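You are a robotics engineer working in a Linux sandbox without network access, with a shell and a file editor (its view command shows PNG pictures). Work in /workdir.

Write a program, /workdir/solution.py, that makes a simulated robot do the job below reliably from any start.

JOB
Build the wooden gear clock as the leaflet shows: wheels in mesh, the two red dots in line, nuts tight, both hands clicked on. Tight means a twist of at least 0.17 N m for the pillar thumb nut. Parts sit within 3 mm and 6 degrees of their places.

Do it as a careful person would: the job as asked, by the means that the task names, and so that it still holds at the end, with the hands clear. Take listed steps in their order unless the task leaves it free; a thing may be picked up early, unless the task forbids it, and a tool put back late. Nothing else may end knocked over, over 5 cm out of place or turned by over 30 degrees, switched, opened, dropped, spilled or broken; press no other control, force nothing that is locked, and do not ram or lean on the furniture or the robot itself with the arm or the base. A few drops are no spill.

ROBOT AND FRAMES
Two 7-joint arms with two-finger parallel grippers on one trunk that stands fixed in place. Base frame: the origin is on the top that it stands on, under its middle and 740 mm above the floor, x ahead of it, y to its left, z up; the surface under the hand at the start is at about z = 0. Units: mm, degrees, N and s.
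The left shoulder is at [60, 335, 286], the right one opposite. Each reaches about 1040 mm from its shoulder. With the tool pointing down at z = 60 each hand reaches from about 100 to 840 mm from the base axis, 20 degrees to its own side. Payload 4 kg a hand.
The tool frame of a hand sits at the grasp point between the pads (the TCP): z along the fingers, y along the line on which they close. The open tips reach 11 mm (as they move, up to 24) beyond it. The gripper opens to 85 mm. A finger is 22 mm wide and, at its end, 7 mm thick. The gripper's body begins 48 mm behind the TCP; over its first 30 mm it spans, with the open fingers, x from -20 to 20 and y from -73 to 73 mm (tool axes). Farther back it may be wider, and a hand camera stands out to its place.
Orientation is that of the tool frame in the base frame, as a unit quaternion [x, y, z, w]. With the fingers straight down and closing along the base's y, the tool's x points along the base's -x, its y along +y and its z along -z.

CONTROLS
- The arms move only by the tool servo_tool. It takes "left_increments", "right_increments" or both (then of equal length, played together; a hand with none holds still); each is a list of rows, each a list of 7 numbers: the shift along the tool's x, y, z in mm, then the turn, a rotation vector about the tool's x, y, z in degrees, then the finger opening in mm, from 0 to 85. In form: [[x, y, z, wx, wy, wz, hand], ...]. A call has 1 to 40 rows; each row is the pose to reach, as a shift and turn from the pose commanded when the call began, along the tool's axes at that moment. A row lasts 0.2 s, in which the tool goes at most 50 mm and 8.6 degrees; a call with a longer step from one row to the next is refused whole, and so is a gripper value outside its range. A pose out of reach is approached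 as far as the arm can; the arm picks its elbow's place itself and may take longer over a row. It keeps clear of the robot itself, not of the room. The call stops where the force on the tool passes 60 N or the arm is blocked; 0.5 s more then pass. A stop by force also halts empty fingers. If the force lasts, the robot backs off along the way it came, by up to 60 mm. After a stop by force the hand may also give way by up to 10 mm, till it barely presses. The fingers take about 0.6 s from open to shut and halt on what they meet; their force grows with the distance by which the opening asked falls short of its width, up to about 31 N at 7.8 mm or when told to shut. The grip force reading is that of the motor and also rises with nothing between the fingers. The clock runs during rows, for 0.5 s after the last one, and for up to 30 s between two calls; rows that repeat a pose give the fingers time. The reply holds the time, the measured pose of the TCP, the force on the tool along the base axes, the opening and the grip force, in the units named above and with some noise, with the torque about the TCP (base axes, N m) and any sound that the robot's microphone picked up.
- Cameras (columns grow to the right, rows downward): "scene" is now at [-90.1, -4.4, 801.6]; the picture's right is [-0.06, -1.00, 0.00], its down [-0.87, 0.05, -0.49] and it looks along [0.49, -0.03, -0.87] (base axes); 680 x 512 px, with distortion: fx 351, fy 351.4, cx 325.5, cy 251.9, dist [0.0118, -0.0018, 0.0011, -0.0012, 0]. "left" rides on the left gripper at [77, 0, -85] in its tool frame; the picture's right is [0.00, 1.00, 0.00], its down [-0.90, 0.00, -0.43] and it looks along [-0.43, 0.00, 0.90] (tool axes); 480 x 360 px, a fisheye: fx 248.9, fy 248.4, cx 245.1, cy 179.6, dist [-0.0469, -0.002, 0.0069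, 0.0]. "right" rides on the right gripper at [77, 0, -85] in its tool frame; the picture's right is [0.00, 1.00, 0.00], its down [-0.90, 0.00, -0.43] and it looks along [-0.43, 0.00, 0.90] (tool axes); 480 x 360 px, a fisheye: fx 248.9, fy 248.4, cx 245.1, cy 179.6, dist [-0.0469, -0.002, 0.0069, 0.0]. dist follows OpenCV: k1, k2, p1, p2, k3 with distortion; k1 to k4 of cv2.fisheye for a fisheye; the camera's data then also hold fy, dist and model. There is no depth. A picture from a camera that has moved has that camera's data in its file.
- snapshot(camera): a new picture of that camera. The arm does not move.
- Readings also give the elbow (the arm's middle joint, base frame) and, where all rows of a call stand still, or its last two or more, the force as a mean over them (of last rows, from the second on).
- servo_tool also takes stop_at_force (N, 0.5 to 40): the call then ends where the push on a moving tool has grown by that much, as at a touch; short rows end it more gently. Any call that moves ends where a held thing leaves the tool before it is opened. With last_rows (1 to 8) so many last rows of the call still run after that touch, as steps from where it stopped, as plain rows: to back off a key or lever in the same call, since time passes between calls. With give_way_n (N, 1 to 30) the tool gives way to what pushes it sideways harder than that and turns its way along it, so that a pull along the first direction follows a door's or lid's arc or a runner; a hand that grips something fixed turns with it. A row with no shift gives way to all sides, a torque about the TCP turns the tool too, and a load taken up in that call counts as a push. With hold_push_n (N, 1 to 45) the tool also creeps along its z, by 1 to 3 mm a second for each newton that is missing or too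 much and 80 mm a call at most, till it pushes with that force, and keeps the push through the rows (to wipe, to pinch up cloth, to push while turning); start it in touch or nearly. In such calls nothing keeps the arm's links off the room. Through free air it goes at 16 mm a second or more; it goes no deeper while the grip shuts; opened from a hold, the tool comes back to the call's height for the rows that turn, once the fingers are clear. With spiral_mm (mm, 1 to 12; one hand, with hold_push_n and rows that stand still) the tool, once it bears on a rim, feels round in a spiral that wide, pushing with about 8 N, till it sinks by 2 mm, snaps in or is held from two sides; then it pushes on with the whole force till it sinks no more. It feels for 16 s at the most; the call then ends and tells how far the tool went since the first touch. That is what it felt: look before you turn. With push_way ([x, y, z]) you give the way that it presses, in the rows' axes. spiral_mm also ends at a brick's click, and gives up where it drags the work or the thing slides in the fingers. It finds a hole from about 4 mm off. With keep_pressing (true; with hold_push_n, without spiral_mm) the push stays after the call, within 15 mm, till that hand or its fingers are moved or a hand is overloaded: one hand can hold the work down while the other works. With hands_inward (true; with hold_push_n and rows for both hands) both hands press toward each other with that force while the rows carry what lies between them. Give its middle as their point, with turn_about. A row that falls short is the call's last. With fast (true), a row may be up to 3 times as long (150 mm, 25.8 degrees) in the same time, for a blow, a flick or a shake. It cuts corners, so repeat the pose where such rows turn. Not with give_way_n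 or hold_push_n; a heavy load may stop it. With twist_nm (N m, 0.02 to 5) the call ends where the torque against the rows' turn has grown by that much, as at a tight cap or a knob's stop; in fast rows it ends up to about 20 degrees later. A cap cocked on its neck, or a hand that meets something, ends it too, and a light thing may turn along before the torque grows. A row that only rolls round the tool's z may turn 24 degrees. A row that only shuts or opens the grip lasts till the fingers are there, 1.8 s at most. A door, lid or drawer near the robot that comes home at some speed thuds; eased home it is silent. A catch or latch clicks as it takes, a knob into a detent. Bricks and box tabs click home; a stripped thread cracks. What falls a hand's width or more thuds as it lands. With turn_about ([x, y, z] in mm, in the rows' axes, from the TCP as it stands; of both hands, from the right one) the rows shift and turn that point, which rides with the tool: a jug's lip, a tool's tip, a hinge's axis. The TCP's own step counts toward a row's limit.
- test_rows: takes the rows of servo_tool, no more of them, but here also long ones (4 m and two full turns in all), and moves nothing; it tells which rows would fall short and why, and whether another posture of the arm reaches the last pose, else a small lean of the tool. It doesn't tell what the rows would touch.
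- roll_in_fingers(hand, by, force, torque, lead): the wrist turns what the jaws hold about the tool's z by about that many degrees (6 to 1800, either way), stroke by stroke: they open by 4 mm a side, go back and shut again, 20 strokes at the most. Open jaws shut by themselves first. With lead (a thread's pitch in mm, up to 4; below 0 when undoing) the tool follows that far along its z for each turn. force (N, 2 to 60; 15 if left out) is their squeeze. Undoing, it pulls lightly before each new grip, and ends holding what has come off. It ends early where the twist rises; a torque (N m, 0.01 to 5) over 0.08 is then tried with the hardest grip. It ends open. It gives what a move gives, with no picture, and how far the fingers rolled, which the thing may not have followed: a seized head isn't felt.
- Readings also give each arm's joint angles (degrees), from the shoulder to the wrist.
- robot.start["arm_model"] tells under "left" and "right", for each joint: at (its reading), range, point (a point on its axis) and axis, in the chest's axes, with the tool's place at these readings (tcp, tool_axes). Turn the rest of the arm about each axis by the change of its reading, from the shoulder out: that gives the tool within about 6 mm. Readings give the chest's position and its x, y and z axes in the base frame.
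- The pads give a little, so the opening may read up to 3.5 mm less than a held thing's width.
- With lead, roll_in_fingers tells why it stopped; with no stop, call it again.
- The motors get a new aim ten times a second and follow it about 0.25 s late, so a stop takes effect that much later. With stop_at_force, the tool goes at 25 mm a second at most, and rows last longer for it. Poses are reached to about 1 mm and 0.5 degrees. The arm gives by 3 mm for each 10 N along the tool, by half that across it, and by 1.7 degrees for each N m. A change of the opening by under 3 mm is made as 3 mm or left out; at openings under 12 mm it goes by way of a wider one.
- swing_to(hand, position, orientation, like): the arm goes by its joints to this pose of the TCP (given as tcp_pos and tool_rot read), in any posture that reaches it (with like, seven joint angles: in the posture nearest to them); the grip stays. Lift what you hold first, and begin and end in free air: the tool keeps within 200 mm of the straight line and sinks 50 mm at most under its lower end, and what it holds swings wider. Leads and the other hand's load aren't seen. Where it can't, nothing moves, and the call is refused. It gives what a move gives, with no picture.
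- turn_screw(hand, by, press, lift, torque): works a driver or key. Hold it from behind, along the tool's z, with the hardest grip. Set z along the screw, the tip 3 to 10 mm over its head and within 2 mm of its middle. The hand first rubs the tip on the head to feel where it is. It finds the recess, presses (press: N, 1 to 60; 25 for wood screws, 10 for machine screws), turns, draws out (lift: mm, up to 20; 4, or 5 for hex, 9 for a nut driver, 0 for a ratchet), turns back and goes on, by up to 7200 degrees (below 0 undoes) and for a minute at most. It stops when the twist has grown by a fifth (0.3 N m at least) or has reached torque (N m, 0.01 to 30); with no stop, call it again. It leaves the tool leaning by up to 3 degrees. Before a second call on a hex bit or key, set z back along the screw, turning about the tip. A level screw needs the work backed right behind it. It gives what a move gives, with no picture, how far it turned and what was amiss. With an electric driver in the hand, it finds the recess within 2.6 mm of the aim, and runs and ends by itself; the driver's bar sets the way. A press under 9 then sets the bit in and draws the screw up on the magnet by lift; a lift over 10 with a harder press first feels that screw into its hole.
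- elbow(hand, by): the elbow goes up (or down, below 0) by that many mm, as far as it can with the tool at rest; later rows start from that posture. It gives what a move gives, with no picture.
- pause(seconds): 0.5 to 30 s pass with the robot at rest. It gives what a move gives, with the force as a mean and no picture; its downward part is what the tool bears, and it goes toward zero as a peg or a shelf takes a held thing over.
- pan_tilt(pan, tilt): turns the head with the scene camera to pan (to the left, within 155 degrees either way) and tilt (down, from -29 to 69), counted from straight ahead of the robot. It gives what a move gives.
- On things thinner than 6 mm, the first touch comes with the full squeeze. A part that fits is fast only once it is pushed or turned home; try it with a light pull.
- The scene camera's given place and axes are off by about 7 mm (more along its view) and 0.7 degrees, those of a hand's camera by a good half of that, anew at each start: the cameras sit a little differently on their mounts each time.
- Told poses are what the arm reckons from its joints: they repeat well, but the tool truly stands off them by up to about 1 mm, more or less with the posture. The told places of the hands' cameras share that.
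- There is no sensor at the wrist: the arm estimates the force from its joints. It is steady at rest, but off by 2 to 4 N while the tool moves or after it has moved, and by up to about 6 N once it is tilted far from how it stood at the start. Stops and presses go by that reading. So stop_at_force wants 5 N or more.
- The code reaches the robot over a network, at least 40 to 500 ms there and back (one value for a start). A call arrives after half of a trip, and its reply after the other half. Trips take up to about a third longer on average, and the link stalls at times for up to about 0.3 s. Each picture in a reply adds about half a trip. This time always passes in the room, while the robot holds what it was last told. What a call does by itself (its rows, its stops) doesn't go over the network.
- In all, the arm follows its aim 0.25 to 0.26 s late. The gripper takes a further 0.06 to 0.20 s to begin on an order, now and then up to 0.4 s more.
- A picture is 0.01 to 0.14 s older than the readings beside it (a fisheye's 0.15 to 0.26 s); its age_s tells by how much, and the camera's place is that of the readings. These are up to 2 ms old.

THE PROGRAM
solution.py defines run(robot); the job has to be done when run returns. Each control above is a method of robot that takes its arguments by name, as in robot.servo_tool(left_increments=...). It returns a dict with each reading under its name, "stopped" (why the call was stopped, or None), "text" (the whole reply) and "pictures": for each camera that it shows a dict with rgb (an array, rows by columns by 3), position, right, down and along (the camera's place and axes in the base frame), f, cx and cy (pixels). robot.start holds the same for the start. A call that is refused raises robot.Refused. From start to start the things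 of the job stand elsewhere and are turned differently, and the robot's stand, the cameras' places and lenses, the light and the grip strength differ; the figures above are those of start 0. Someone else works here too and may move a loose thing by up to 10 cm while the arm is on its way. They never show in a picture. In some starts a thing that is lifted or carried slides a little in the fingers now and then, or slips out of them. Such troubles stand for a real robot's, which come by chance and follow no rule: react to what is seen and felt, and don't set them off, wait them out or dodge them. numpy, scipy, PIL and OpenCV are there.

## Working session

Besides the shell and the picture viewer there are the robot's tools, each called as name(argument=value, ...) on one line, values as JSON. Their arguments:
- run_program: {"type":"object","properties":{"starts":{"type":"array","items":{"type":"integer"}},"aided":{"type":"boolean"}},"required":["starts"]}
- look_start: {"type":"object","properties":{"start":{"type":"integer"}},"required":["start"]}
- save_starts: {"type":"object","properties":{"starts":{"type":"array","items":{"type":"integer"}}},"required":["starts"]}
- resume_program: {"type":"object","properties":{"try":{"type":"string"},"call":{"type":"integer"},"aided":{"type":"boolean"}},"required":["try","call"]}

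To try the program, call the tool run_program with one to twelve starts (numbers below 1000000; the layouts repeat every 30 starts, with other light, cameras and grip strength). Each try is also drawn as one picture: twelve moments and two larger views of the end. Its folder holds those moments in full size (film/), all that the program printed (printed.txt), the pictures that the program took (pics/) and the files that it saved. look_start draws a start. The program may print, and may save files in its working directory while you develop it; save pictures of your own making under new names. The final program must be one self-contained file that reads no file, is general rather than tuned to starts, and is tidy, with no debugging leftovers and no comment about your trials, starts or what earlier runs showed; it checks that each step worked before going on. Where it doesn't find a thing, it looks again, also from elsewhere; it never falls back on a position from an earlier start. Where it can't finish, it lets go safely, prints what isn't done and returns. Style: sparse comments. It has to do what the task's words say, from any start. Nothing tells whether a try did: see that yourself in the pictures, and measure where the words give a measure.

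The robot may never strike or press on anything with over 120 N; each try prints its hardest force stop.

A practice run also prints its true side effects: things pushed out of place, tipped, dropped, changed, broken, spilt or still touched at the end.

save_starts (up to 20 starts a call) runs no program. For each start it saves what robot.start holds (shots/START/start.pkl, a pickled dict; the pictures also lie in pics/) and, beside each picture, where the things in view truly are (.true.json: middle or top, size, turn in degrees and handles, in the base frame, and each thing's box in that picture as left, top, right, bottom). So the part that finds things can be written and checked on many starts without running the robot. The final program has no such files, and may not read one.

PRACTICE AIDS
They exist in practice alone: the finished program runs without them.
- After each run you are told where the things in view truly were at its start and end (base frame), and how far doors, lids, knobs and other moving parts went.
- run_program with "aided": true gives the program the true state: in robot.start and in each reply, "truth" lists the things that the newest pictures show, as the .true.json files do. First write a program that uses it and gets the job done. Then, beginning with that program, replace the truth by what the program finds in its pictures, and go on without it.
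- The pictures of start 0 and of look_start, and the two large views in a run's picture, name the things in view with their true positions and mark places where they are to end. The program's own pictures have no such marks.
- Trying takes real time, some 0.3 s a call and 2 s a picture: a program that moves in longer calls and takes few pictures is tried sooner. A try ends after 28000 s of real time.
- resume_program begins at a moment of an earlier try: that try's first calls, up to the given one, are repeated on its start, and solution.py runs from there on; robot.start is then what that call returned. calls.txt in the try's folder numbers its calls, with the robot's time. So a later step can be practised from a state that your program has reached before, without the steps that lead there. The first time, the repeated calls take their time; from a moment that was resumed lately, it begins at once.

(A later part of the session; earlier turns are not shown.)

```bash
cd /workdir; cat dev/head.py dev/shapes.py dev/motion.py
```

```text
"""Builds the wooden gear clock with two arms, guided by the cameras and by touch."""
import math
from dataclasses import dataclass, replace
from functools import cached_property, lru_cache

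import cv2
import numpy as np
from scipy.ndimage import gaussian_filter1d
from scipy.spatial.transform import Rotation

UP = np.array([0., 0., 1.])


class Trouble(Exception):
    """A step did not work as expected."""


def wrap(angle, period=360.):
    return (angle + period / 2) % period - period / 2


def heading(angle):
    a = np.radians(angle)
    return np.stack([np.cos(a), np.sin(a), 0 * a], -1)


def bearing(vector):
    return math.degrees(math.atan2(vector[1], vector[0]))


def apart(a, b):
    return math.hypot(a[0] - b[0], a[1] - b[1])


def unit(v):
    return v / (np.linalg.norm(v, axis=-1, keepdims=True) + 1e-12)


def at_height(point, z):
    return np.array([point[0], point[1], z], float)


def turn(vector):
    """Rotation matrix of a rotation vector in degrees."""
    return cv2.Rodrigues(np.radians(np.asarray(vector, float)))[0]


def turn_vector(matrix):
    return Rotation.from_matrix(matrix).as_rotvec(degrees=True)




# ---------------------------------------------------------------- the parts

def circle(radius, z, centre=(0., 0.)):
    """Points on an edge, each with the stretch of edge that it stands for."""
    n = int(np.clip(radius * 4, 16, 160))
    angles = np.arange(n) * 360 / n
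    return np.hstack([heading(angles) * radius + [*centre, z], heading(angles + 90) * 2 * np.pi * radius / n])


def segment(a, b):
    a, b = np.array(a, float), np.array(b, float)
    n = max(2, round(np.linalg.norm(b - a) / 1.5))
    return np.hstack([a + np.outer((np.arange(n) + .5) / n, b - a), np.tile((b - a) / n, (n, 1))])


@dataclass(frozen=True)
class Drum:
    radius: float
    low: float
    high: float
    bore: float = 0.
    centre: tuple = (0., 0.)
    smooth: bool = True


@dataclass(eq=False)
class Shape:
    """A part as drums about upright axes, with its foot at z = 0 and any pointer or dot along x."""
    name: str
    drums: list
    rims: list          # (radius, z) of the round edges about its axis
    marks: list = ()    # the edges that show how it is turned
    period: float = 0.  # the turn after which the marks repeat
    skin: list = ()     # (material, radius, z) of bands on its surface
    floors: tuple = ()  # heights at which it may rest
    grip: tuple = ()    # the width between the pads and the lowest that the finger tips may go
    tint: tuple = ()    # for a part that may lie on its side: weights of log red, green and blue that make it stand out
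    dot: tuple = ()     # the middle of its red dot

    def __post_init__(self):
        self.edges = np.vstack([circle(*rim) for rim in self.rims] + list(self.marks))
        self.radius = max(d.radius for d in self.drums)
        self.height = max(d.high for d in self.drums)


@dataclass(eq=False)
class Part:
    shape: Shape
    pos: np.ndarray
    axes: np.ndarray
    score: float = 0.

    @property
    def spin(self):
        return bearing(self.axes[:, 0])

    @property
    def tilt(self):
        return math.degrees(math.acos(np.clip(self.axes[2, 2], -1, 1)))

    @property
    def middle(self):
        return self.point([0, 0, self.shape.height / 2])

    def point(self, local):
        return self.pos + np.asarray(local, float) @ self.axes.T

    def moved(self, shift, twist=(0, 0, 0)):
        """Shifted, and turned about its middle."""
        spin = turn(twist)
        return replace(self, pos=self.middle + shift + spin @ (self.pos - self.middle), axes=spin @ self.axes)

    def within(self, pos, axes):
        """The part as seen from the frame at `pos` with these axes."""
        return replace(self, pos=(self.pos - pos) @ axes, axes=axes.T @ self.axes)

    def carried(self, pos, axes):
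        """The reverse of `within`."""
        return replace(self, pos=pos + axes @ self.pos, axes=axes @ self.axes)

    def distance(self, points):
        """How far the points are from the part's drums; below 0 inside."""
        local = (np.atleast_2d(points) - self.pos) @ self.axes
        gaps = []
        for drum in self.shape.drums:
            radial = np.hypot(*(local[:, :2] - drum.centre).T)
            across = np.maximum(radial - drum.radius, drum.bore - radial if drum.bore else -np.inf)
            gaps.append(np.maximum(across, np.maximum(drum.low - local[:, 2], local[:, 2] - drum.high)))
        return np.min(gaps, axis=0)

    def holds(self, point):
        return self.distance(point)[0] < 2

    def hides(self, points, eye):
        points, eye = (points - self.pos) @ self.axes, (eye - self.pos) @ self.axes
        way = eye - points
        way[:, 2] += 1e-9
        hidden = np.zeros(len(points), bool)
        for drum in self.shape.drums:
            ends = np.sort((np.array([drum.low + .1, drum.high - .1]) - points[:, 2:]) / way[:, 2:], axis=1).clip(0, 1)
            off = points[:, :2] - drum.centre
            closest = np.clip(-(off * way[:, :2]).sum(1) / ((way[:, :2] ** 2).sum(1) + 1e-9), *ends.T)
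            radii = np.linalg.norm(off[:, None] + np.c_[ends, closest][..., None] * way[:, None, :2], axis=2)
            hidden |= (ends[:, 1] > ends[:, 0]) & (radii.min(1) < drum.radius - .1) & (radii.max(1) > drum.bore + .1)
        return hidden

    def outline(self, eye):
        """The edges and the flanks of the drums as seen from `eye`."""
        pieces, local = [self.shape.edges], (eye - self.pos) @ self.axes
        for drum in self.shape.drums:
            away = apart(local, drum.centre)
            if drum.smooth and drum.high - drum.low > 4 and away > drum.radius * 1.2:
                for side in (-1, 1):
                    angle = bearing(local[:2] - drum.centre) + side * math.degrees(math.acos(drum.radius / away))
                    flank = heading(angle)[:2] * drum.radius + drum.centre
                    pieces.append(segment([*flank, drum.low], [*flank, drum.high]))
        edges = np.vstack(pieces)
        return self.point(edges[:, :3]), edges[:, 3:] @ self.axes.T


def upright(shape, pos, spin=0.):
    return Part(shape, np.array(pos, float), turn([0, 0, spin]))


def core(part):
    return replace(part, shape=replace(part.shape, marks=())) if part.shape.marks else part


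def spokes(count, inner, outer, width, z, end_width=None):
    """Both sides of evenly spread teeth, spokes or pointers."""
    ends = np.array([[inner, width / 2, z], [outer, (end_width or width) / 2, z]])
    return [segment(*(ends * [1, side, 1]) @ turn([0, 0, k * 360 / count]).T)
            for k in range(count) for side in (-1, 1)]


# Ranges of log(red / green), log(green / blue) and log brightness against the picture's median.
BRASS = (-.15, .3), (.34, 2), (-2, 2)
COPPER = (.25, .7), (.05, .45), (-2, 1)
MAPLE = (-.1, .13), (.07, .32), (-.4, 2)
WALNUT = (.08, .5), (0, .3), (-2, 1)
BLACK = (-.08, .08), (-.1, .13), (-3, -.1)
YELLOW, RED = (.2, .8, -1), (1, -.9, -.1)

PLATE_TOP = 31.
DOT = heading(0.) * 66
HOLE = heading(135.) * 60
STUDS = [heading(angle) * 92.5 for angle in (-45., 75., -165.)]

PLATE = Shape('back plate',
              [Drum(112, 15, 31, smooth=False), Drum(9, 31, 32.5), Drum(4.65, 32.5, 67)]
              + [Drum(3, 31, 69, centre=tuple(stud[:2])) for stud in STUDS],
              [(112, 31), (9, 32.5), (4.65, 32.5), (4.65, 67)],
              marks=[circle(5, 31, DOT[:2]), circle(5, 31, HOLE[:2])]
              + [circle(*rim, stud[:2]) for stud in STUDS for rim in ((3, 31), (2.6, 69.3))],
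              period=360, skin=[(WALNUT, 72, 31.1), (WALNUT, 109, 31.1)], floors=(0,), dot=(DOT[0], 0, 31.1))
CANNON = Shape('cannon pinion', [Drum(17.5, 0, 8.5, smooth=False), Drum(7.7, 8.5, 45), Drum(7, 45, 52)],
               [(4.3, 52), (6.8, 52), (7.7, 45), (7.7, 8.5)], marks=spokes(10, 12, 16, 3.8, 8.5), period=36,
               skin=[(COPPER, 10, 8.6), (COPPER, 7.8, 22), (COPPER, 7.8, 38)],
               floors=(0, 15, 31), grip=(15.4, 24), tint=RED)
PIN = Shape('arbor pin', [Drum(4.65, .4, 8), Drum(9, 8, 9.8), Drum(4.65, 9.8, 35.4)],
            [(4.6, 35.4), (9, 9.6), (4.65, 9.8), (4.6, .4)],
            skin=[(BRASS, 4.7, 17), (BRASS, 4.7, 29), (BRASS, 6.5, 9.9)],
            floors=(0, 13, 31), grip=(9.3, 13), tint=YELLOW)
MINUTE_WHEEL = Shape('minute wheel', [Drum(47.5, 0, 8.2, smooth=False), Drum(15, 8.2, 20.2, smooth=False)],
                     [(32.8, 8.3), (4.9, 20.3)], marks=spokes(30, 42.5, 46, 4.4, 8.3) + spokes(5, 19, 31, 9, 8.3),
                     period=72, skin=[(MAPLE, 37, 8.3), (COPPER, 7.5, 20.3)], floors=(0, 12, 20, 31), grip=(29, 10))
PINION = Shape('minute pinion', MINUTE_WHEEL.drums, [], marks=spokes(8, 9.5, 13, 3.6, 20.3), period=45)
HOUR_WHEEL = Shape('hour wheel', [Drum(50.5, 0, 8.2, smooth=False), Drum(12.35, 8.2, 29), Drum(11.25, 29, 35)],
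                   [(35.8, 8.3), (18.3, 8.3), (12.35, 8.6), (12.2, 29), (11.25, 35), (8.15, 35)],
                   marks=spokes(32, 45.5, 49, 4.4, 8.3) + spokes(4, 20, 34, 9, 8.3), period=90,
                   skin=[(MAPLE, 40, 8.3)], floors=(0, 12, 20, 31), grip=(24, 12))
PILLAR = Shape('ring pillar', [Drum(8.6, 0, 24)], [(8.6, 24), (3.4, 24), (8.6, 0), (3.4, 0)],
               skin=[(COPPER, 6, 24), (COPPER, 6, 0), (COPPER, 8.7, 12)],
               floors=(0, 13.5, 31), grip=(17.2, 7), tint=RED)
RING = Shape('chapter ring', [Drum(104.9, 0, 6, bore=79.8, smooth=False)], [(104.9, 6), (79.8, 6)],
             marks=[circle(7, 6, (92.5, 0))] + [circle(3.5, 6, s[:2]) for s in STUDS], period=360,
             skin=[(MAPLE, 84, 6)], floors=(12, 20), grip=(25.1, -4), dot=(92.5, 0, 6.1))
NUT = Shape('thumb nut', [Drum(10.8, 0, 11)], [(10.85, 11), (3, 11), (10.75, 0), (3, 0)],
            skin=[(BRASS, 7, 11), (BRASS, 7, 0), (BRASS, 10.9, 5.5)],
            floors=(0, 13.5, 31), grip=(21.2, 2), tint=YELLOW)
SHORT_HAND = Shape('short hand', [Drum(15.5, 0, 6)], [(15.5, 6), (11, 6), (15.5, .3)],
                   marks=spokes(1, 16, 58, 10, 6, end_width=2), period=360,
                   skin=[(BLACK, 13.2, 6)], floors=(0, 12, 20, 31), grip=(31, .7))
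LONG_HAND = Shape('long hand', [Drum(11.5, 0, 6)], [(11.4, 6), (6.9, 6), (11.5, .3)],
                  marks=spokes(1, 12, 85, 8, 6, end_width=2), period=360,
                  skin=[(BLACK, 9.2, 6)], floors=(0, 12, 20, 31), grip=(22.5, .7))
PAD_EDGES = [([11, 49.45, -22], [11, 49.45, 4]), ([11, 44.27, -23], [11, 44.27, 4]),
             ([11, 45, -26.65], [11, 49, -26.65]), ([11, 44, 7.45], [11, 48, 7.45]),
             ([-8, 42.6, 10.43], [6, 42.6, 10.43]), ([-11, 42.83, -15], [-11, 42.83, 6])]
PADS = Shape('open finger pads', [Drum(0, 0, 0)], [],
             [segment(*np.multiply(ends, [1, side, 1])) for ends in PAD_EDGES for side in (1, -1)])


def joined(parts):
    """The plate with the parts that sit on it, given in its frame, as one shape."""
    drums, marks = list(PLATE.drums), list(PLATE.marks)
    for part in parts:
        x, y, z = part.pos
        drums += [replace(d, low=d.low + z, high=d.high + z, centre=(x, y)) for d in part.shape.drums]
        edges = (part if part.shape is RING else core(part)).shape.edges
        marks.append(np.hstack([part.point(edges[:, :3]), edges[:, 3:] @ part.axes.T]))
    return replace(PLATE, drums=drums, marks=marks)


def around(shape, centre):
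    """The shape with only those edges that lie near the upright line through `centre`."""
    near = np.hypot(*(shape.edges[:, :2] - centre[:2]).T) < 12.4
    drums = [replace(d, smooth=d.smooth and d.radius < 12.4 and apart(d.centre, centre) < 1) for d in shape.drums]
    return replace(shape, drums=drums, rims=[], marks=[shape.edges[near]])


def either_way_up(part):
    """The part, and its mirror image where both of its ends are alike."""
    if part.shape in (PILLAR, NUT):
        return [part, part.moved(0, part.axes[:, 0] * 180)]
    return [part]
# ---------------------------------------------------------------- arms

CAMERA_PLACE = np.array([77., 0., -85.])
WRIST_BACK = 310.
REACH = (258., 705.)
SAFE_HEIGHT = 122.
FORWARD_LIMIT = 500.


def tool_axes(yaw, pitch=0.):
    """Fingers down with the camera behind the heading `yaw`; pitch swings the tips toward that heading."""
    return turn([0, 0, yaw]) @ turn([0, 180 - pitch, 0])


def tip_reach(gap):
    """How far the finger tips stand beyond the TCP at this opening."""
    return math.sqrt(57.15 ** 2 - (gap / 2 - 6) ** 2) - 33.15


class Hand:
    def __init__(self, robot, side):
        self.robot, self.side = robot, side
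        self.sign = 1 if side == 'left' else -1
        start = robot.start
        self.shoulder = np.array(start['chest position']) + start['arm_model'][side]['point'][1]
        self.mount = np.zeros(6)
        self.parked = False
        self.load = 0.
        self.sounds = []
        self.read(start)
        self.aim = self.pos, self.axes
        self.opening = min(85., self.gap)

    def read(self, reply):
        self.pos = np.array(reply[self.side + '_tcp_pos'], float)
        self.axes = Rotation.from_quat(reply[self.side + '_tool_rot']).as_matrix()
        self.force = np.array(reply[self.side + '_ft_force'], float)
        self.gap = reply[self.side + '_finger_gap']
        self.joints = reply[self.side + '_joint angles']
        self.stopped = reply['stopped']
        self.sounds += [line for line in reply['text'].splitlines() if line.startswith('heard')]

    @property
    def clicked(self):
        return any('snap' in sound or 'click' in sound for sound in self.sounds)

    def wrist(self, pos, yaw, pitch):
        return pos - WRIST_BACK * tool_axes(yaw, pitch)[:, 2] - self.shoulder

    @property
    def pitch(self):
        axes = self.aim[1]
        return math.degrees(math.atan2(axes[:, 2] @ np.cross(axes[:, 1], UP), -axes[2, 2]))

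    @property
    def yaw(self):
        """The tool's heading, counted on through the range of the last joint."""
        pos, axes = self.aim
        rolled = self.joints[6] + self.joints[4] * math.cos(math.radians(self.joints[5]))
        rough = bearing(pos - WRIST_BACK * axes[:, 2] - self.shoulder) + self.sign * (180 - rolled)
        return rough + wrap(bearing(axes[:, 1]) - 90 - rough)

    def reaches(self, pos, yaw, pitch):
        wrist = self.wrist(pos, yaw, pitch)
        if not (REACH[0] < np.linalg.norm(wrist) < REACH[1] and 20 < self.sign * (yaw - bearing(wrist)) < 340):
            return False
        camera = pos + tool_axes(yaw, pitch) @ CAMERA_PLACE
        return apart(camera, self.shoulder) > 92 and apart(pos, self.shoulder) > 70 and math.hypot(*wrist[:2]) > 200

    def rows(self, poses):
        start, axes = self.aim
        return [[*map(float, axes.T @ (p - start)), *map(float, turn_vector(axes.T @ r)), float(self.opening)]
                for p, r in poses]

    def play(self, poses, gap=None, **options):
        """Runs through (position, axes) poses and keeps track of where the arm is now aimed."""
        self.opening = self.opening if gap is None else gap
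        start = self.aim[0]
        self.read(self.robot.servo_tool(**{self.side + '_increments': self.rows(poses)}, **options))
        pos, axes = poses[-1]
        if self.stopped:
            way = unit(pos - start)
            pos = start + way * (way @ (self.pos - start))
        shift, twist = self.pos - pos, turn_vector(self.axes @ axes.T)
        lost = np.linalg.norm(shift) > 1.8 or np.linalg.norm(twist) > 1.1 or 'hold_push_n' in options
        share = 1. if lost else .2
        self.aim = pos + share * shift, turn(share * twist) @ axes
        if self.gap < self.load - 4:
            self.load = 0.
            raise Trouble('the part slipped out of the fingers')

    def line(self, pos, axes=None, step=30., **options):
        """A short straight move, `step` mm a row."""
        start, first = self.aim
        twist = np.zeros(3) if axes is None else turn_vector(axes @ first.T)
        n = min(40, max(1, math.ceil(np.linalg.norm(pos - start) / step), math.ceil(np.linalg.norm(twist) / 8)))
        self.play([(start + t * (pos - start), turn(t * twist) @ first) for t in np.arange(1, n + 1) / n], **options)

    def shift(self, by, **options):
        self.line(self.aim[0] + by, **options)

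    def turn_about(self, point, angle, sink=0., **options):
        """Turns the tool about the upright line through `point`."""
        pos, axes = self.aim
        n = math.ceil(abs(angle) / 8)
        spins = [(t, turn(UP * angle * t)) for t in np.arange(1, n + 1) / n]
        self.play([(point + spin @ (pos - point) - t * sink * UP, spin @ axes) for t, spin in spins], **options)

    def roll(self, angle, **options):
        """Turns the tool about its own axis, clockwise from above."""
        pos, axes = self.aim
        n = math.ceil(abs(angle) / 23)
        self.play([(pos, axes @ turn(UP * angle * k / n)) for k in range(1, n + 1)], **options)

    def set_gap(self, gap):
        self.load = 0.
        self.play([self.aim], gap=gap)

    def take_over(self, reply):
        self.read(reply)
        self.aim = self.pos, self.axes

    def look(self):
        self.read(self.robot.pause(seconds=.5))
        return Picture(self.robot.snapshot(camera=self.side)['pictures'][self.side], self)

    def route(self, pos, yaw, pitch, via):
        """Poses up to the height `via`, across with the wrist kept off the shoulder, and down."""
        start, yaw0, pitch0 = self.aim[0], self.yaw, self.pitch
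        first, last = at_height(start, max(start[2], via)), at_height(pos, max(pos[2], via))
        wrist0, wrist1 = self.wrist(first, yaw0, pitch0), self.wrist(last, yaw, pitch)
        nearest = min(REACH[0] + 10, np.linalg.norm(wrist0), np.linalg.norm(wrist1))
        narrowest = min(220, math.hypot(*wrist0[:2]), math.hypot(*wrist1[:2]))
        roll0, roll1 = yaw0 - bearing(wrist0), yaw - bearing(wrist1)
        shares = np.linspace(0, 1, 81)[1:]
        dense = [(start + t * (first - start), yaw0, pitch0) for t in shares[3::4]]
        for t in shares:
            wrist, lean = wrist0 + t * (wrist1 - wrist0), pitch0 + t * (pitch - pitch0)
            wrist[2] = first[2] + t * (last[2] - first[2]) + WRIST_BACK * math.cos(math.radians(lean)) - self.shoulder[2]
            least = max(narrowest, math.sqrt(max(0., nearest ** 2 - wrist[2] ** 2)))
            wrist[:2] *= max(1., least / math.hypot(*wrist[:2]))
            way = bearing(wrist) + roll0 + t * (roll1 - roll0)
            dense.append((self.shoulder + wrist + WRIST_BACK * tool_axes(way, lean)[:, 2], way, lean))
        dense += [(last + t * (pos - last), yaw, pitch) for t in shares[3::4]]
        poses, kept = [], (start, yaw0, pitch0)
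        for i, (here, ahead) in enumerate(zip(dense, dense[1:])):
            far = np.linalg.norm(ahead[0] - kept[0]) > 42 or math.hypot(ahead[1] - kept[1], ahead[2] - kept[2]) > 7.9
            corner = i in (19, 99) and np.linalg.norm(here[0] - kept[0]) > 5
            if far or corner:
                kept = here
                poses.append((here[0], tool_axes(here[1], here[2])))
        return poses + [(pos, tool_axes(yaw, pitch))]

    def can_travel(self, pos, yaw, pitch, via):
        poses = self.route(pos, yaw, pitch, via)
        poses = poses[::-math.ceil(len(poses) / 40)][::-1]
        try:
            return 'fall short' not in self.robot.test_rows(**{self.side + '_increments': self.rows(poses)})['text']
        except self.robot.Refused:
            return False

    def travel(self, pos, yaw, pitch, via, gap=None):
        """A move through free air."""
        self.parked = False
        for attempt in range(4):
            poses = self.route(pos, yaw, pitch, via)
            calls = math.ceil(len(poses) / 20) if abs(yaw - self.yaw) > 165 else math.ceil(len(poses) / 40)
            for part in np.array_split(np.arange(len(poses)), calls):
                self.play([poses[i] for i in part], gap=gap)
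                if self.stopped or np.linalg.norm(self.pos - poses[part[-1]][0]) > 8:
                    break
            if np.linalg.norm(self.pos - pos) < 3 and np.linalg.norm(turn_vector(self.axes.T @ poses[-1][1])) < 1.5:
                return
            if self.stopped and 'force' in self.stopped:
                break
        raise Trouble(f'the {self.side} arm did not get to {pos.round()}')

    def turned_for(self, pos, yaw):
        """The same heading, counted so that it lies in the range of the last joint."""
        middle = bearing(pos - self.shoulder) + self.sign * 180
        return middle + wrap(yaw - middle)

    def park(self):
        """Out of the way, high up on its own side and with the elbow up."""
        if self.parked:
            return
        pos, yaw = np.array([330., self.sign * 470, 360]), self.sign * 90
        if abs(self.joints[0]) < 90 and abs(self.joints[2]) < 50 and self.can_travel(pos, yaw, 0, 200):
            self.travel(pos, yaw, 0, 200, gap=85)
        else:
            self.shift(UP * max(1., pos[2] - self.pos[2]), gap=85)
            self.take_over(self.robot.swing_to(hand=self.side, position=pos.tolist(),
                                               orientation=Rotation.from_matrix(tool_axes(yaw)).as_quat().tolist(),
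                                               like=[self.sign * 25, 5, 0, 95, 0, 80, 115]))
        self.parked = True

    def view(self, point, distance, slant=15., yaw=None, lean=0.):
        """A picture of `point` from about this distance, `slant` degrees off the tool's axis."""
        ray, options = np.array([-math.sin(math.radians(slant)), 0, math.cos(math.radians(slant))]), []
        wanted = self.yaw if yaw is None else yaw
        for pitch in (0, -10, 10, -20, 20, -30, 30, -40):
            for way in wanted + np.arange(-180, 180, 15):
                axes = tool_axes(way, pitch)
                back = max(distance, (SAFE_HEIGHT - point[2] + (axes @ CAMERA_PLACE)[2]) / -(axes @ ray)[2])
                pos = point - axes @ (CAMERA_PLACE + back * ray)
                way = self.turned_for(pos, way)
                if back < 450 and self.reaches(pos, way, pitch) and pos[0] < FORWARD_LIMIT:
                    options.append((abs(way - wanted) + 5 * abs(pitch - lean), pos, way, pitch))
        for _, pos, way, pitch in sorted(options, key=lambda option: option[0])[:25]:
            if self.can_travel(pos, way, pitch, SAFE_HEIGHT):
                self.travel(pos, way, pitch, SAFE_HEIGHT + 30 * bool(self.load), gap=None if self.load else 85)
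                return self.look()
        raise Trouble(f'the {self.side} arm cannot look at {point.round()}')
```

```bash
cd /workdir; cat dev/vision.py dev/grips.py
```

```text
# ---------------------------------------------------------------- seeing

SURE = .4
GRID = 1.5
GROUND = np.stack(np.meshgrid(np.arange(40, 640, GRID), np.arange(-640, 640, GRID), 0), -1)[:, :, 0].astype(np.float32)


def gripper_boxes(gap):
    """The fingers and what lies behind them, as (low, high) corners in the tool frame."""
    tip, half = tip_reach(gap), gap / 2
    finger = [([-11, half, tip - 38], [11, half + 7.2, tip]),
              ([-8, half + 2, tip - 38], [8, half + 11, tip - 7]),
              ([-14, half + 2, tip - 58], [14, half + 16, tip - 35]),
              ([-14, half + 2, tip - 58], [14, half + 31, tip - 42]),
              ([-20, 0, -110], [20, max(52, half + 31), min(-48, tip - 55)])]
    boxes = np.array(finger, float)
    return np.vstack([boxes, np.sort(boxes * [1, -1, 1], axis=1), [[[-38, -43, -160], [38, 43, -72]]]])


def sample(image, uv):
    shape = uv.shape[:-1]
    uv = uv.astype(np.float32).reshape(-1, shape[-1], 2)
    values = cv2.remap(image, uv, None, cv2.INTER_LINEAR, borderMode=cv2.BORDER_REPLICATE)
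    return values.reshape(*shape, *image.shape[2:])


def grain(rgb, blur):
    """Per pixel, how clearly an edge runs there, as the cosine and sine of twice its normal's angle."""
    tone = np.log(cv2.GaussianBlur(rgb, (0, 0), blur) + 25)
    tone += 1.5 * (tone - tone.mean(2, keepdims=True))
    dv, du = np.gradient(tone, axis=(0, 1))
    uu, vv, uv = (du * du).sum(2), (dv * dv).sum(2), (du * dv).sum(2)
    scale = .7 * (uu + vv) + .6 * cv2.GaussianBlur(uu + vv, (0, 0), 1.5 * blur + 1) + (.045 / (blur + .7)) ** 2
    return np.dstack([(uu - vv) / scale, 2 * uv / scale]).astype(np.float32)


class Picture:
    def __init__(self, data, hand):
        self.rgb = np.asarray(data['rgb'], np.float32)
        self.fisheye = data.get('model') == 'fisheye'
        self.focal = np.array([data['f'], data.get('fy', data['f'])], float)
        self.centre = np.array([data['cx'], data['cy']], float)
        self.dist = np.array(data.get('dist', np.zeros(5)), float)
        axes = Rotation.from_matrix(np.array([data['right'], data['down'], data['along']]).T).as_matrix()
        self.told = np.array(data['position'], float), axes
        self.hand = hand
        self.tool = hand and (hand.pos, hand.axes, hand.gap)
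        self.fields = {}
        tag_picture(self)  #DBG

    @cached_property
    def grey(self):
        """The log colour of a mid grey, with the cast taken from the grey finger pads."""
        gap = self.tool[2]
        pads = self.pads().point([[11, side * (gap / 2 + 4.4), tip_reach(gap) - back]
                                  for side in (1, -1) for back in range(12, 33, 4)])
        cast = np.median(np.log(sample(self.rgb, self.project(pads)) + 10), axis=0)
        return cast - cast.mean() + np.median(np.log(self.rgb[20:200:4, 60:420:4] + 10).mean(2))

    def camera(self, mount=None):
        """The camera's place and axes, corrected by how it really sits on the hand."""
        if mount is None:
            mount = self.hand.mount if self.hand else np.zeros(6)
        place, axes = self.told
        return place + axes @ mount[:3], axes @ turn(mount[3:])

    @property
    def eye(self):
        return self.camera()[0]

    def project(self, points, mount=None):
        place, axes = self.camera(mount)
        local = (points - place) @ axes
        flat, k = local[..., :2], self.dist
        radius = np.sqrt((flat ** 2).sum(-1)) + 1e-9
        if self.fisheye:
            angle = np.arctan2(radius, local[..., 2])
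            scale = angle * np.polyval([*k[3::-1], 1], angle ** 2) / radius
        else:
            depth = np.maximum(local[..., 2], 1)
            scale = np.polyval([k[1], k[0], 1], np.minimum(radius / depth, 2) ** 2) / depth
        return flat * scale[..., None] * self.focal + self.centre

    def shows(self, points, others=()):
        seen, eye = self.covers(self.project(points)), self.eye
        if self.hand:
            pos, axes, gap = self.tool
            local = ((points - pos) @ axes)[:, None, None]
            boxes = gripper_boxes(gap) + [[-1, -.3, -1], [1, .3, 1]]
            ends = (boxes - local) / ((eye - pos) @ axes - local + 1e-9)
            seen &= ~(np.maximum(ends.min(2).max(2), 0) < np.minimum(ends.max(2).min(2), 1)).any(1)
        for other in others:
            seen &= ~other.hides(points, eye)
        return seen

    @cached_property
    def matt(self):
        """The picture with its brightness evened out, so that highlights on brass make no edges."""
        rgb = self.rgb + 15
        return rgb * (110 / rgb.mean(2, keepdims=True)) ** .75 - 15

    def colours(self, shape):
        return self.matt if shape.tint == YELLOW else self.rgb

    def grain(self, shape, blur):
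        blur = min((.8, 1.4, 2.4, 4.), key=lambda b: abs(math.log(b / blur)))
        key = blur, shape.tint == YELLOW
        if key not in self.fields:
            self.fields[key] = grain(self.colours(shape), blur)
        return self.fields[key]

    def plan(self, z):
        """The work area at height z as seen from straight above, and where the picture covers it."""
        uv = self.project(GROUND + np.float32(z * UP))
        return sample(self.rgb, uv), self.covers(uv)

    def covers(self, uv):
        inside = ((uv > 5) & (uv < np.array(self.rgb.shape[1::-1]) - 6)).all(-1)
        return inside & (np.linalg.norm(uv - self.centre, axis=-1) < 240) if self.fisheye else inside

    def trace(self, part, others=()):
        """The part's visible edge points, with their normals and lengths in the picture."""
        points, along = part.outline(self.eye)
        seen = self.shows(points, [part, *others]) | (part.shape is PADS)
        points, along = points[seen], along[seen]
        step = self.project(points + along / 2) - self.project(points - along / 2)
        return points, unit(step)[:, ::-1] * [1, -1], np.linalg.norm(step, axis=1)

    def pads(self):
        return Part(PADS, *self.tool[:2])

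    def pixels_per_mm(self, point):
        return self.focal[0] / np.linalg.norm(point - self.eye)

    def nearest_edges(self, shape, points, normals, reach):
        """Where the picture has an edge beside each point, and how much to trust it."""
        offsets = np.arange(-reach - 2, reach + 2.01, .5)
        line = self.project(points)[:, None] + offsets[:, None] * normals[:, None]
        beside = normals[:, None, ::-1] * [.8, -.8]
        profile = sum(sample(self.colours(shape), line + side * beside) for side in (-1, 0, 1)) / 3
        slope = 2 * np.linalg.norm(gaussian_filter1d(profile, 1.3, axis=1, order=1), axis=2)[:, 3:-3]
        offsets, before, here, after = offsets[4:-4], slope[:, :-2], slope[:, 1:-1], slope[:, 2:]
        merit = np.where((here >= before) & (here > after), np.sqrt(here) * np.exp(-(offsets / reach) ** 2), 0)
        best = np.arange(len(points)), merit.argmax(1)
        offset = offsets[best[1]] + .25 * (before - after)[best] / np.minimum((before + after - 2 * here)[best], -1e-6)
        trust = np.where(merit[best] > 0, here[best] ** 2 / (here[best] ** 2 + 25), 0)
        return self.project(points) + np.clip(offset, -reach, reach)[:, None] * normals, trust


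def match(part, pictures, shifts=np.zeros((1, 3)), blur=.5, others=()):
    """How well the part's edges fit the pictures at each of the shifts; near 0 for no likeness."""
    total, length = np.zeros(len(shifts)), 0.
    for picture in pictures:
        points, normals, lengths = picture.trace(part, others)
        if len(points) < 8:
            continue
        field = picture.grain(part.shape, blur * picture.pixels_per_mm(part.middle))
        doubled = np.c_[normals[:, 0] ** 2 - normals[:, 1] ** 2, 2 * normals[:, 0] * normals[:, 1]]
        total += (sample(field, picture.project(points + shifts[:, None])) * doubled).sum(2) @ lengths
        length += lengths.sum()
    return total / (length + 25)


def lattice(reach, step, ways=np.eye(3)[:2]):
    ticks = np.arange(-(reach // step), reach // step + 1) * step
    return np.stack(np.meshgrid(*[ticks] * len(ways)), -1).reshape(-1, len(ways)) @ ways


def slide(part, pictures, reach, step, others=(), ways=np.eye(3)[:2]):
    """The part shifted to where it fits best."""
    shifts = lattice(reach, step, ways)
    scores = match(part, pictures, shifts, step * .6, others)
    return replace(part.moved(shifts[scores.argmax()]), score=scores.max())


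def refine(part, pictures, slack, others=(), frame=np.eye(3), reaches=(3, 2, 1.5), mount_slack=0.):
    """Fits the part to the edges. `slack` is how far it may be off: three shifts and three turns in `frame`.

    With `mount_slack`, the camera's seat on the hand is fitted as well.
    """
    hand = pictures[0].hand
    slack = np.r_[slack, np.zeros(6) + mount_slack]
    free, state = np.flatnonzero(slack), np.zeros(12)
    mount = hand.mount if hand else np.zeros(6)

    def placed(x):
        return part.moved(frame @ x[:3], frame @ x[3:6])

    def misses(x):
        now = placed(x)
        return np.concatenate([((picture.project((pads or now).point(local), mount + x[6:]) - found) * normals).sum(1)
                               for picture, pads, local, normals, found, _ in pairs])

    for reach in reaches:
        pairs = []
        for picture in pictures:
            for pads in [None, picture.pads()] if slack[6:].any() else [None]:
                now = pads or placed(state)
                points, normals, lengths = picture.trace(now, others)
                if len(points) >= 8:
                    found, trust = picture.nearest_edges(now.shape, points, normals, 1.5 if pads else reach)
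                    pairs.append((picture, pads, (points - now.pos) @ now.axes, normals, found, trust * lengths.clip(0, 3)))
        if not pairs:
            return replace(part, score=0.)
        trust, miss = np.concatenate([pair[-1] for pair in pairs]), misses(state)
        slopes = np.array([misses(state + .01 * np.eye(12)[i]) - miss for i in free]).T * 100
        step = np.zeros(len(free))
        for spread in reach * np.array([.6, .4, .3, .25, .25]):
            weighted = slopes.T * trust / (1 + ((miss + slopes @ step) / spread) ** 2)
            step = -np.linalg.solve(weighted @ slopes + np.diag(slack[free] ** -2.),
                                    weighted @ miss + state[free] / slack[free] ** 2)
        state[free] += step
        if hand:
            hand.mount = mount + state[6:]
    part = placed(state)
    return replace(part, score=match(part, pictures, others=others)[0])


MOUNT_SLACK = (4, 4, 4, .6, .6, .6)


def seat_camera(picture):
    """Finds how the camera sits on the hand from where it sees the open fingers."""
    hand, axes = picture.hand, picture.told[1]
    pads = picture.pads()
    for reach, step in ((16, 2), (2, .5)):
        pads = slide(pads, [picture], reach, step, ways=axes.T)
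    hand.mount = hand.mount - np.r_[(pads.pos - picture.pads().pos) @ axes, 0, 0, 0]
    return refine(picture.pads(), [picture], np.zeros(6), reaches=(2.5, 2, 1.5, 1.5), mount_slack=MOUNT_SLACK).score


def peaks(field, least, count):
    top = (field >= cv2.dilate(field, np.ones((9, 9)))) & (field > least)
    return GROUND[top][np.argsort(-field[top])[:count]].astype(float)


def round_faces(shape, pictures, floor):
    """Places where the first of the shape's rims, and those level with it, may be."""
    z = shape.rims[0][1]
    reach = round(shape.rims[0][0] / GRID) + 3
    u, v = np.meshgrid(*[np.arange(-reach, reach + 1) * GRID] * 2)
    band = sum(np.exp(-((np.hypot(u, v) - r) / 1.2) ** 2) for r, level in shape.rims if level == z)
    twice = 2 * np.arctan2(v, u)
    total = weight = 0
    for picture in pictures:
        rgb, covered = picture.plan(floor + z)
        field = grain(rgb, .7) * covered[..., None]
        total = total + sum(cv2.filter2D(field[..., i], -1, band * wave(twice) / band.sum())
                            for i, wave in enumerate((np.cos, np.sin)))
        weight = weight + covered
    return [upright(shape, at_height(p, floor)) for p in peaks(np.float32(total / np.sqrt(weight + .5)), .2, 6)]


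def tinted_spots(shape, picture):
    rgb, covered = picture.plan(20)
    tone = cv2.GaussianBlur(np.log(rgb + 25) @ np.float32(shape.tint), (0, 0), 1.5)
    standout = cv2.morphologyEx(tone, cv2.MORPH_TOPHAT, np.ones((21, 21)))
    return peaks(cv2.GaussianBlur(standout, (0, 0), 3) * covered, .12, 5) + 20 * UP


def material_share(part, picture, others=()):
    """How much of the part's visible surface has the colour that it should."""
    shares = []
    for material, radius, z in part.shape.skin:
        points = part.point(circle(radius, z)[:, :3])
        points = points[picture.shows(points, [part, *others])]
        if len(points) > 3:
            red, green, blue = (np.log(sample(picture.rgb, picture.project(points)) + 10) - picture.grey).T
            traits = np.array([red - green, green - blue, (red + green + blue) / 3]).T
            low, high = np.array(material).T
            shares.append(np.exp(-(((traits - traits.clip(low, high)) / [.05, .06, .2]) ** 2).sum(1)).mean())
    return np.mean(shares) if shares else 0.


def rated(part, pictures, others=()):
    share = max(material_share(part, picture, others) for picture in pictures) if part.shape.skin else 1.
    return replace(part, score=match(part, pictures, others=others)[0] * (.35 + .65 * min(1., share / .7)))


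def nearest_views(pictures, point, count=3):
    showing = [picture for picture in pictures if picture.shows(point[None])[0]] or pictures
    return sorted(showing, key=lambda picture: np.linalg.norm(picture.eye - point))[:count]


def spun(part, pictures, others=()):
    """The part spun about its axis to where its marks fit, and its dot looks red."""
    def merit(turned):
        reds = [0.]
        for picture in pictures if part.shape.dot else ():
            dot = turned.point([part.shape.dot])
            if picture.shows(dot, [turned, *others])[0]:
                reds.append((np.log(sample(picture.rgb, picture.project(dot))[0] + 10) - picture.grey) @ RED)
        return match(turned, pictures[:2], blur=.8, others=others)[0] + .25 * max(reds)

    return max((part.moved(0, part.axes[:, 2] * angle) for angle in np.arange(0, part.shape.period, 2.)), key=merit)


def settle(part, pictures, others=(), slack=(3, 3, 4, 2, 2, 2), reach=4):
    """The part fitted to the pictures from a guess that is a few millimetres off and turned anyhow."""
    slack = np.array(slack, float)
    fitted = refine(slide(core(part), pictures, reach, 1, others), pictures, slack, others)
    if part.shape.marks:
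        fitted = refine(spun(replace(fitted, shape=part.shape), pictures, others), pictures, slack, others)
    return rated(fitted, pictures, others)


def distinct(parts):
    """The best of each group of parts that claim the same place, best first."""
    kept = []
    for part in sorted(parts, key=lambda p: -p.score):
        if all(apart(part.middle, other.middle) > 14 for other in kept):
            kept.append(part)
    return kept


def standing(shape, pictures, others=()):
    plain = replace(shape, marks=())
    guesses = [guess for floor in shape.floors for guess in round_faces(plain, pictures, floor)]
    guesses = distinct(settle(guess, nearest_views(pictures, guess.middle), others) for guess in guesses)
    return [settle(replace(guess, shape=shape), nearest_views(pictures, guess.middle), others) for guess in guesses[:5]]


def lying(shape, pictures, spot, eye, others=()):
    """The best fit of the shape on its side, somewhere on the ray from `eye` through `spot`."""
    radius, guesses = (shape.radius + shape.drums[-1].radius) / 2, []
    plain, even = replace(shape, marks=()), len(shape.drums) == 1
    for floor in (0, 12, PLATE_TOP):
        middle = eye + (spot - eye) * (eye[2] - floor - radius) / (eye[2] - spot[2])
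        views = nearest_views(pictures, middle)
        for angle in range(0, 180 if even else 360, 20):
            axes = turn([0, 0, angle]) @ turn([0, 90 if even else 102, 0])
            guesses.append((slide(Part(plain, middle - axes[:, 2] * shape.height / 2, axes), views, 9, 1.5, others), views))
    guesses.sort(key=lambda guess: -guess[0].score)
    slack = np.array([4, 4, 6, 25, 25, 25.])
    fits = [rated(refine(guess, views, slack, others, reaches=(5, 4, 3, 2, 1.5)), views, others) for guess, views in guesses[:6]]
    return replace(max(fits, key=lambda fit: fit.score), shape=shape)


def fallen(shape, pictures, others=()):
    """Fits of the shape on its side, wherever its colour stands out and no known part explains that."""
    found, explained = [], [other.middle for other in others]
    for picture in pictures if shape.tint else ():
        for spot in tinted_spots(shape, picture):
            if all(np.linalg.norm(np.cross(unit(spot - picture.eye), p - picture.eye)) > 14 for p in explained):
                found.append(lying(shape, pictures, spot, picture.eye, others))
                explained += [found[-1].middle] if found[-1].score > SURE else []
    return distinct(found)


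# ---------------------------------------------------------------- grips

@dataclass
class Pose:
    pos: np.ndarray
    axes: np.ndarray
    yaw: float
    pitch: float


def box_points(low, high):
    size = max(5., np.max(high - low) / 6)
    ticks = [np.linspace(a, b, math.ceil((b - a) / size) + 1) for a, b in zip(low, high)]
    points = np.stack(np.meshgrid(*ticks), -1).reshape(-1, 3)
    return points[((points == low) | (points == high)).any(1)]


@lru_cache
def gripper_points(gap):
    camera = CAMERA_PLACE + [[-30, -20, -30], [20, 20, 12]]
    wrist = np.array([[-46., -46, -340], [50, 46, -160]])
    return np.vstack([box_points(*box) for box in (*gripper_boxes(gap), camera, wrist)])


def clearance(pose, gap, obstacles, backdrop):
    """The room between the hand and the parts, the boards and the leaflet that leans behind them."""
    local = gripper_points(round(gap))
    points = pose.pos + local @ pose.axes.T
    room = points[local[:, 2] < -12, 2].min() - 14
    if abs(pose.pitch) > 15:
        room = min(room, (backdrop + .55 * points[:, 2] - points[:, 0]).min())
    low = points[points[:, 2] < 110]
    return min([room] + [part.distance(low).min() for part in obstacles if len(low)])


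def is_upright(part):
    return part.tilt < 20


def lowest_point(part):
    lean = math.sin(math.radians(part.tilt))
    return min(part.point(UP * z)[2] - d.radius * lean for d in part.shape.drums for z in (d.low, d.high))


def grips_on(part):
    """(cost, pose) for each way to take the part."""
    width, lowest = part.shape.grip
    axis, tip = part.axes[:, 2], tip_reach(width)
    if part.shape is RING:
        ways = [(angle + side, part.point(heading(angle) * 92.35) - part.pos)
                for angle in np.arange(0., 360, 15) for side in (-90, 90)]
        ways, pitches = [(part.spin + yaw, off) for yaw, off in ways], (0, -10, 10)
    elif part.shape.period == 360:
        ways, pitches = [(part.spin, 0), (part.spin + 180, 0)], (0, -8, 8, -16)
    elif is_upright(part):
        ways = [(yaw, 0) for yaw in np.arange(0., 360, 7.5)]
        pitches = (0, -8, 8, -16, 16, -24, 24, -32, 32, -40, 40, -48)
    else:
        ways, pitches = [(bearing(axis), 0), (bearing(axis) + 180, 0)], range(-65, 45, 5)
    for yaw, off in ways:
        for pitch in pitches:
            axes = tool_axes(yaw, pitch)
            across, along = axes[:, 0], axes[:, 2]
            lean = math.degrees(math.asin(np.clip(across @ axis, -1, 1)))
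            if along @ axis > .15:
                continue
            # The corner of the pads that is nearest to the foot goes down to `lowest`.
            corner = part.pos + off + axis * lowest
            if is_upright(part):
                sideways = 11 * max(0., 1 - abs(lean) / 25)
                corner -= np.sign(lean) * sideways * (across - axis * (across @ axis))
            pos = corner + np.sign(lean) * 11 * across - tip * along
            if not is_upright(part):
                lift = unit(UP - axis * axis[2])
                floor = max(lowest_point(part) + 2.5, part.middle[2] - 9)
                pos += lift * (floor - (pos + tip * along)[2] + 11 * abs(across[2])) / lift[2]
            yield math.hypot(pitch, lean), Pose(pos, axes, yaw, pitch)


def in_grip(part, pos, axes):
    """The part in the tool frame, once the pads have centred and squared it."""
    held = part.within(pos, axes)
    axis = held.axes[:, 2]
    held = held.moved(0, np.degrees(np.cross(axis, unit(axis * [1, 0, 1]))))
    sideways = math.copysign(92.35, held.pos[1]) if part.shape is RING else 0.
    return replace(held, pos=np.array([held.pos[0], sideways, held.pos[2]]))


def pose_for(held, goal, yaw, period=0.):
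    """The tool pose, headed about `yaw`, that puts the held part at the goal; its spin counts modulo `period`."""
    axis = held.axes[:, 2]
    pitch = math.degrees(math.atan2(-axis[0], -axis[2]))
    axes = tool_axes(yaw, pitch)
    axes = turn(np.degrees(np.cross(axes @ axis, goal.axes[:, 2]))) @ axes
    spin = wrap(goal.spin - bearing(axes @ held.axes[:, 0]), period) if period else 0.
    axes = turn(UP * spin) @ axes
    return Pose(goal.pos - axes @ held.pos, axes, yaw + spin, pitch)


def clutter(part, pose, gap, picture):
    """How unlike the rest of the surface it looks where the finger tips come down."""
    floor = lowest_point(part)
    tips = [[x, side * (gap / 2 + y), tip_reach(gap)] for x in range(-12, 13, 4) for y in (1, 5, 9) for side in (1, -1)]
    under = (pose.pos + tips @ pose.axes.T) * [1, 1, 0] + floor * UP
    around = at_height(part.middle, floor) + heading(np.arange(0., 360, 10)) * (part.shape.radius + 7)
    tones = []
    for points in (under, around):
        points = points[picture.shows(points, [part])]
        if len(points) < 5:
            return 0.
        tones.append(-np.diff(np.log(sample(picture.rgb, picture.project(points)) + 10)))
    return np.mean(np.linalg.norm(tones[0] - np.median(tones[1], axis=0), axis=1) > .16)
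```

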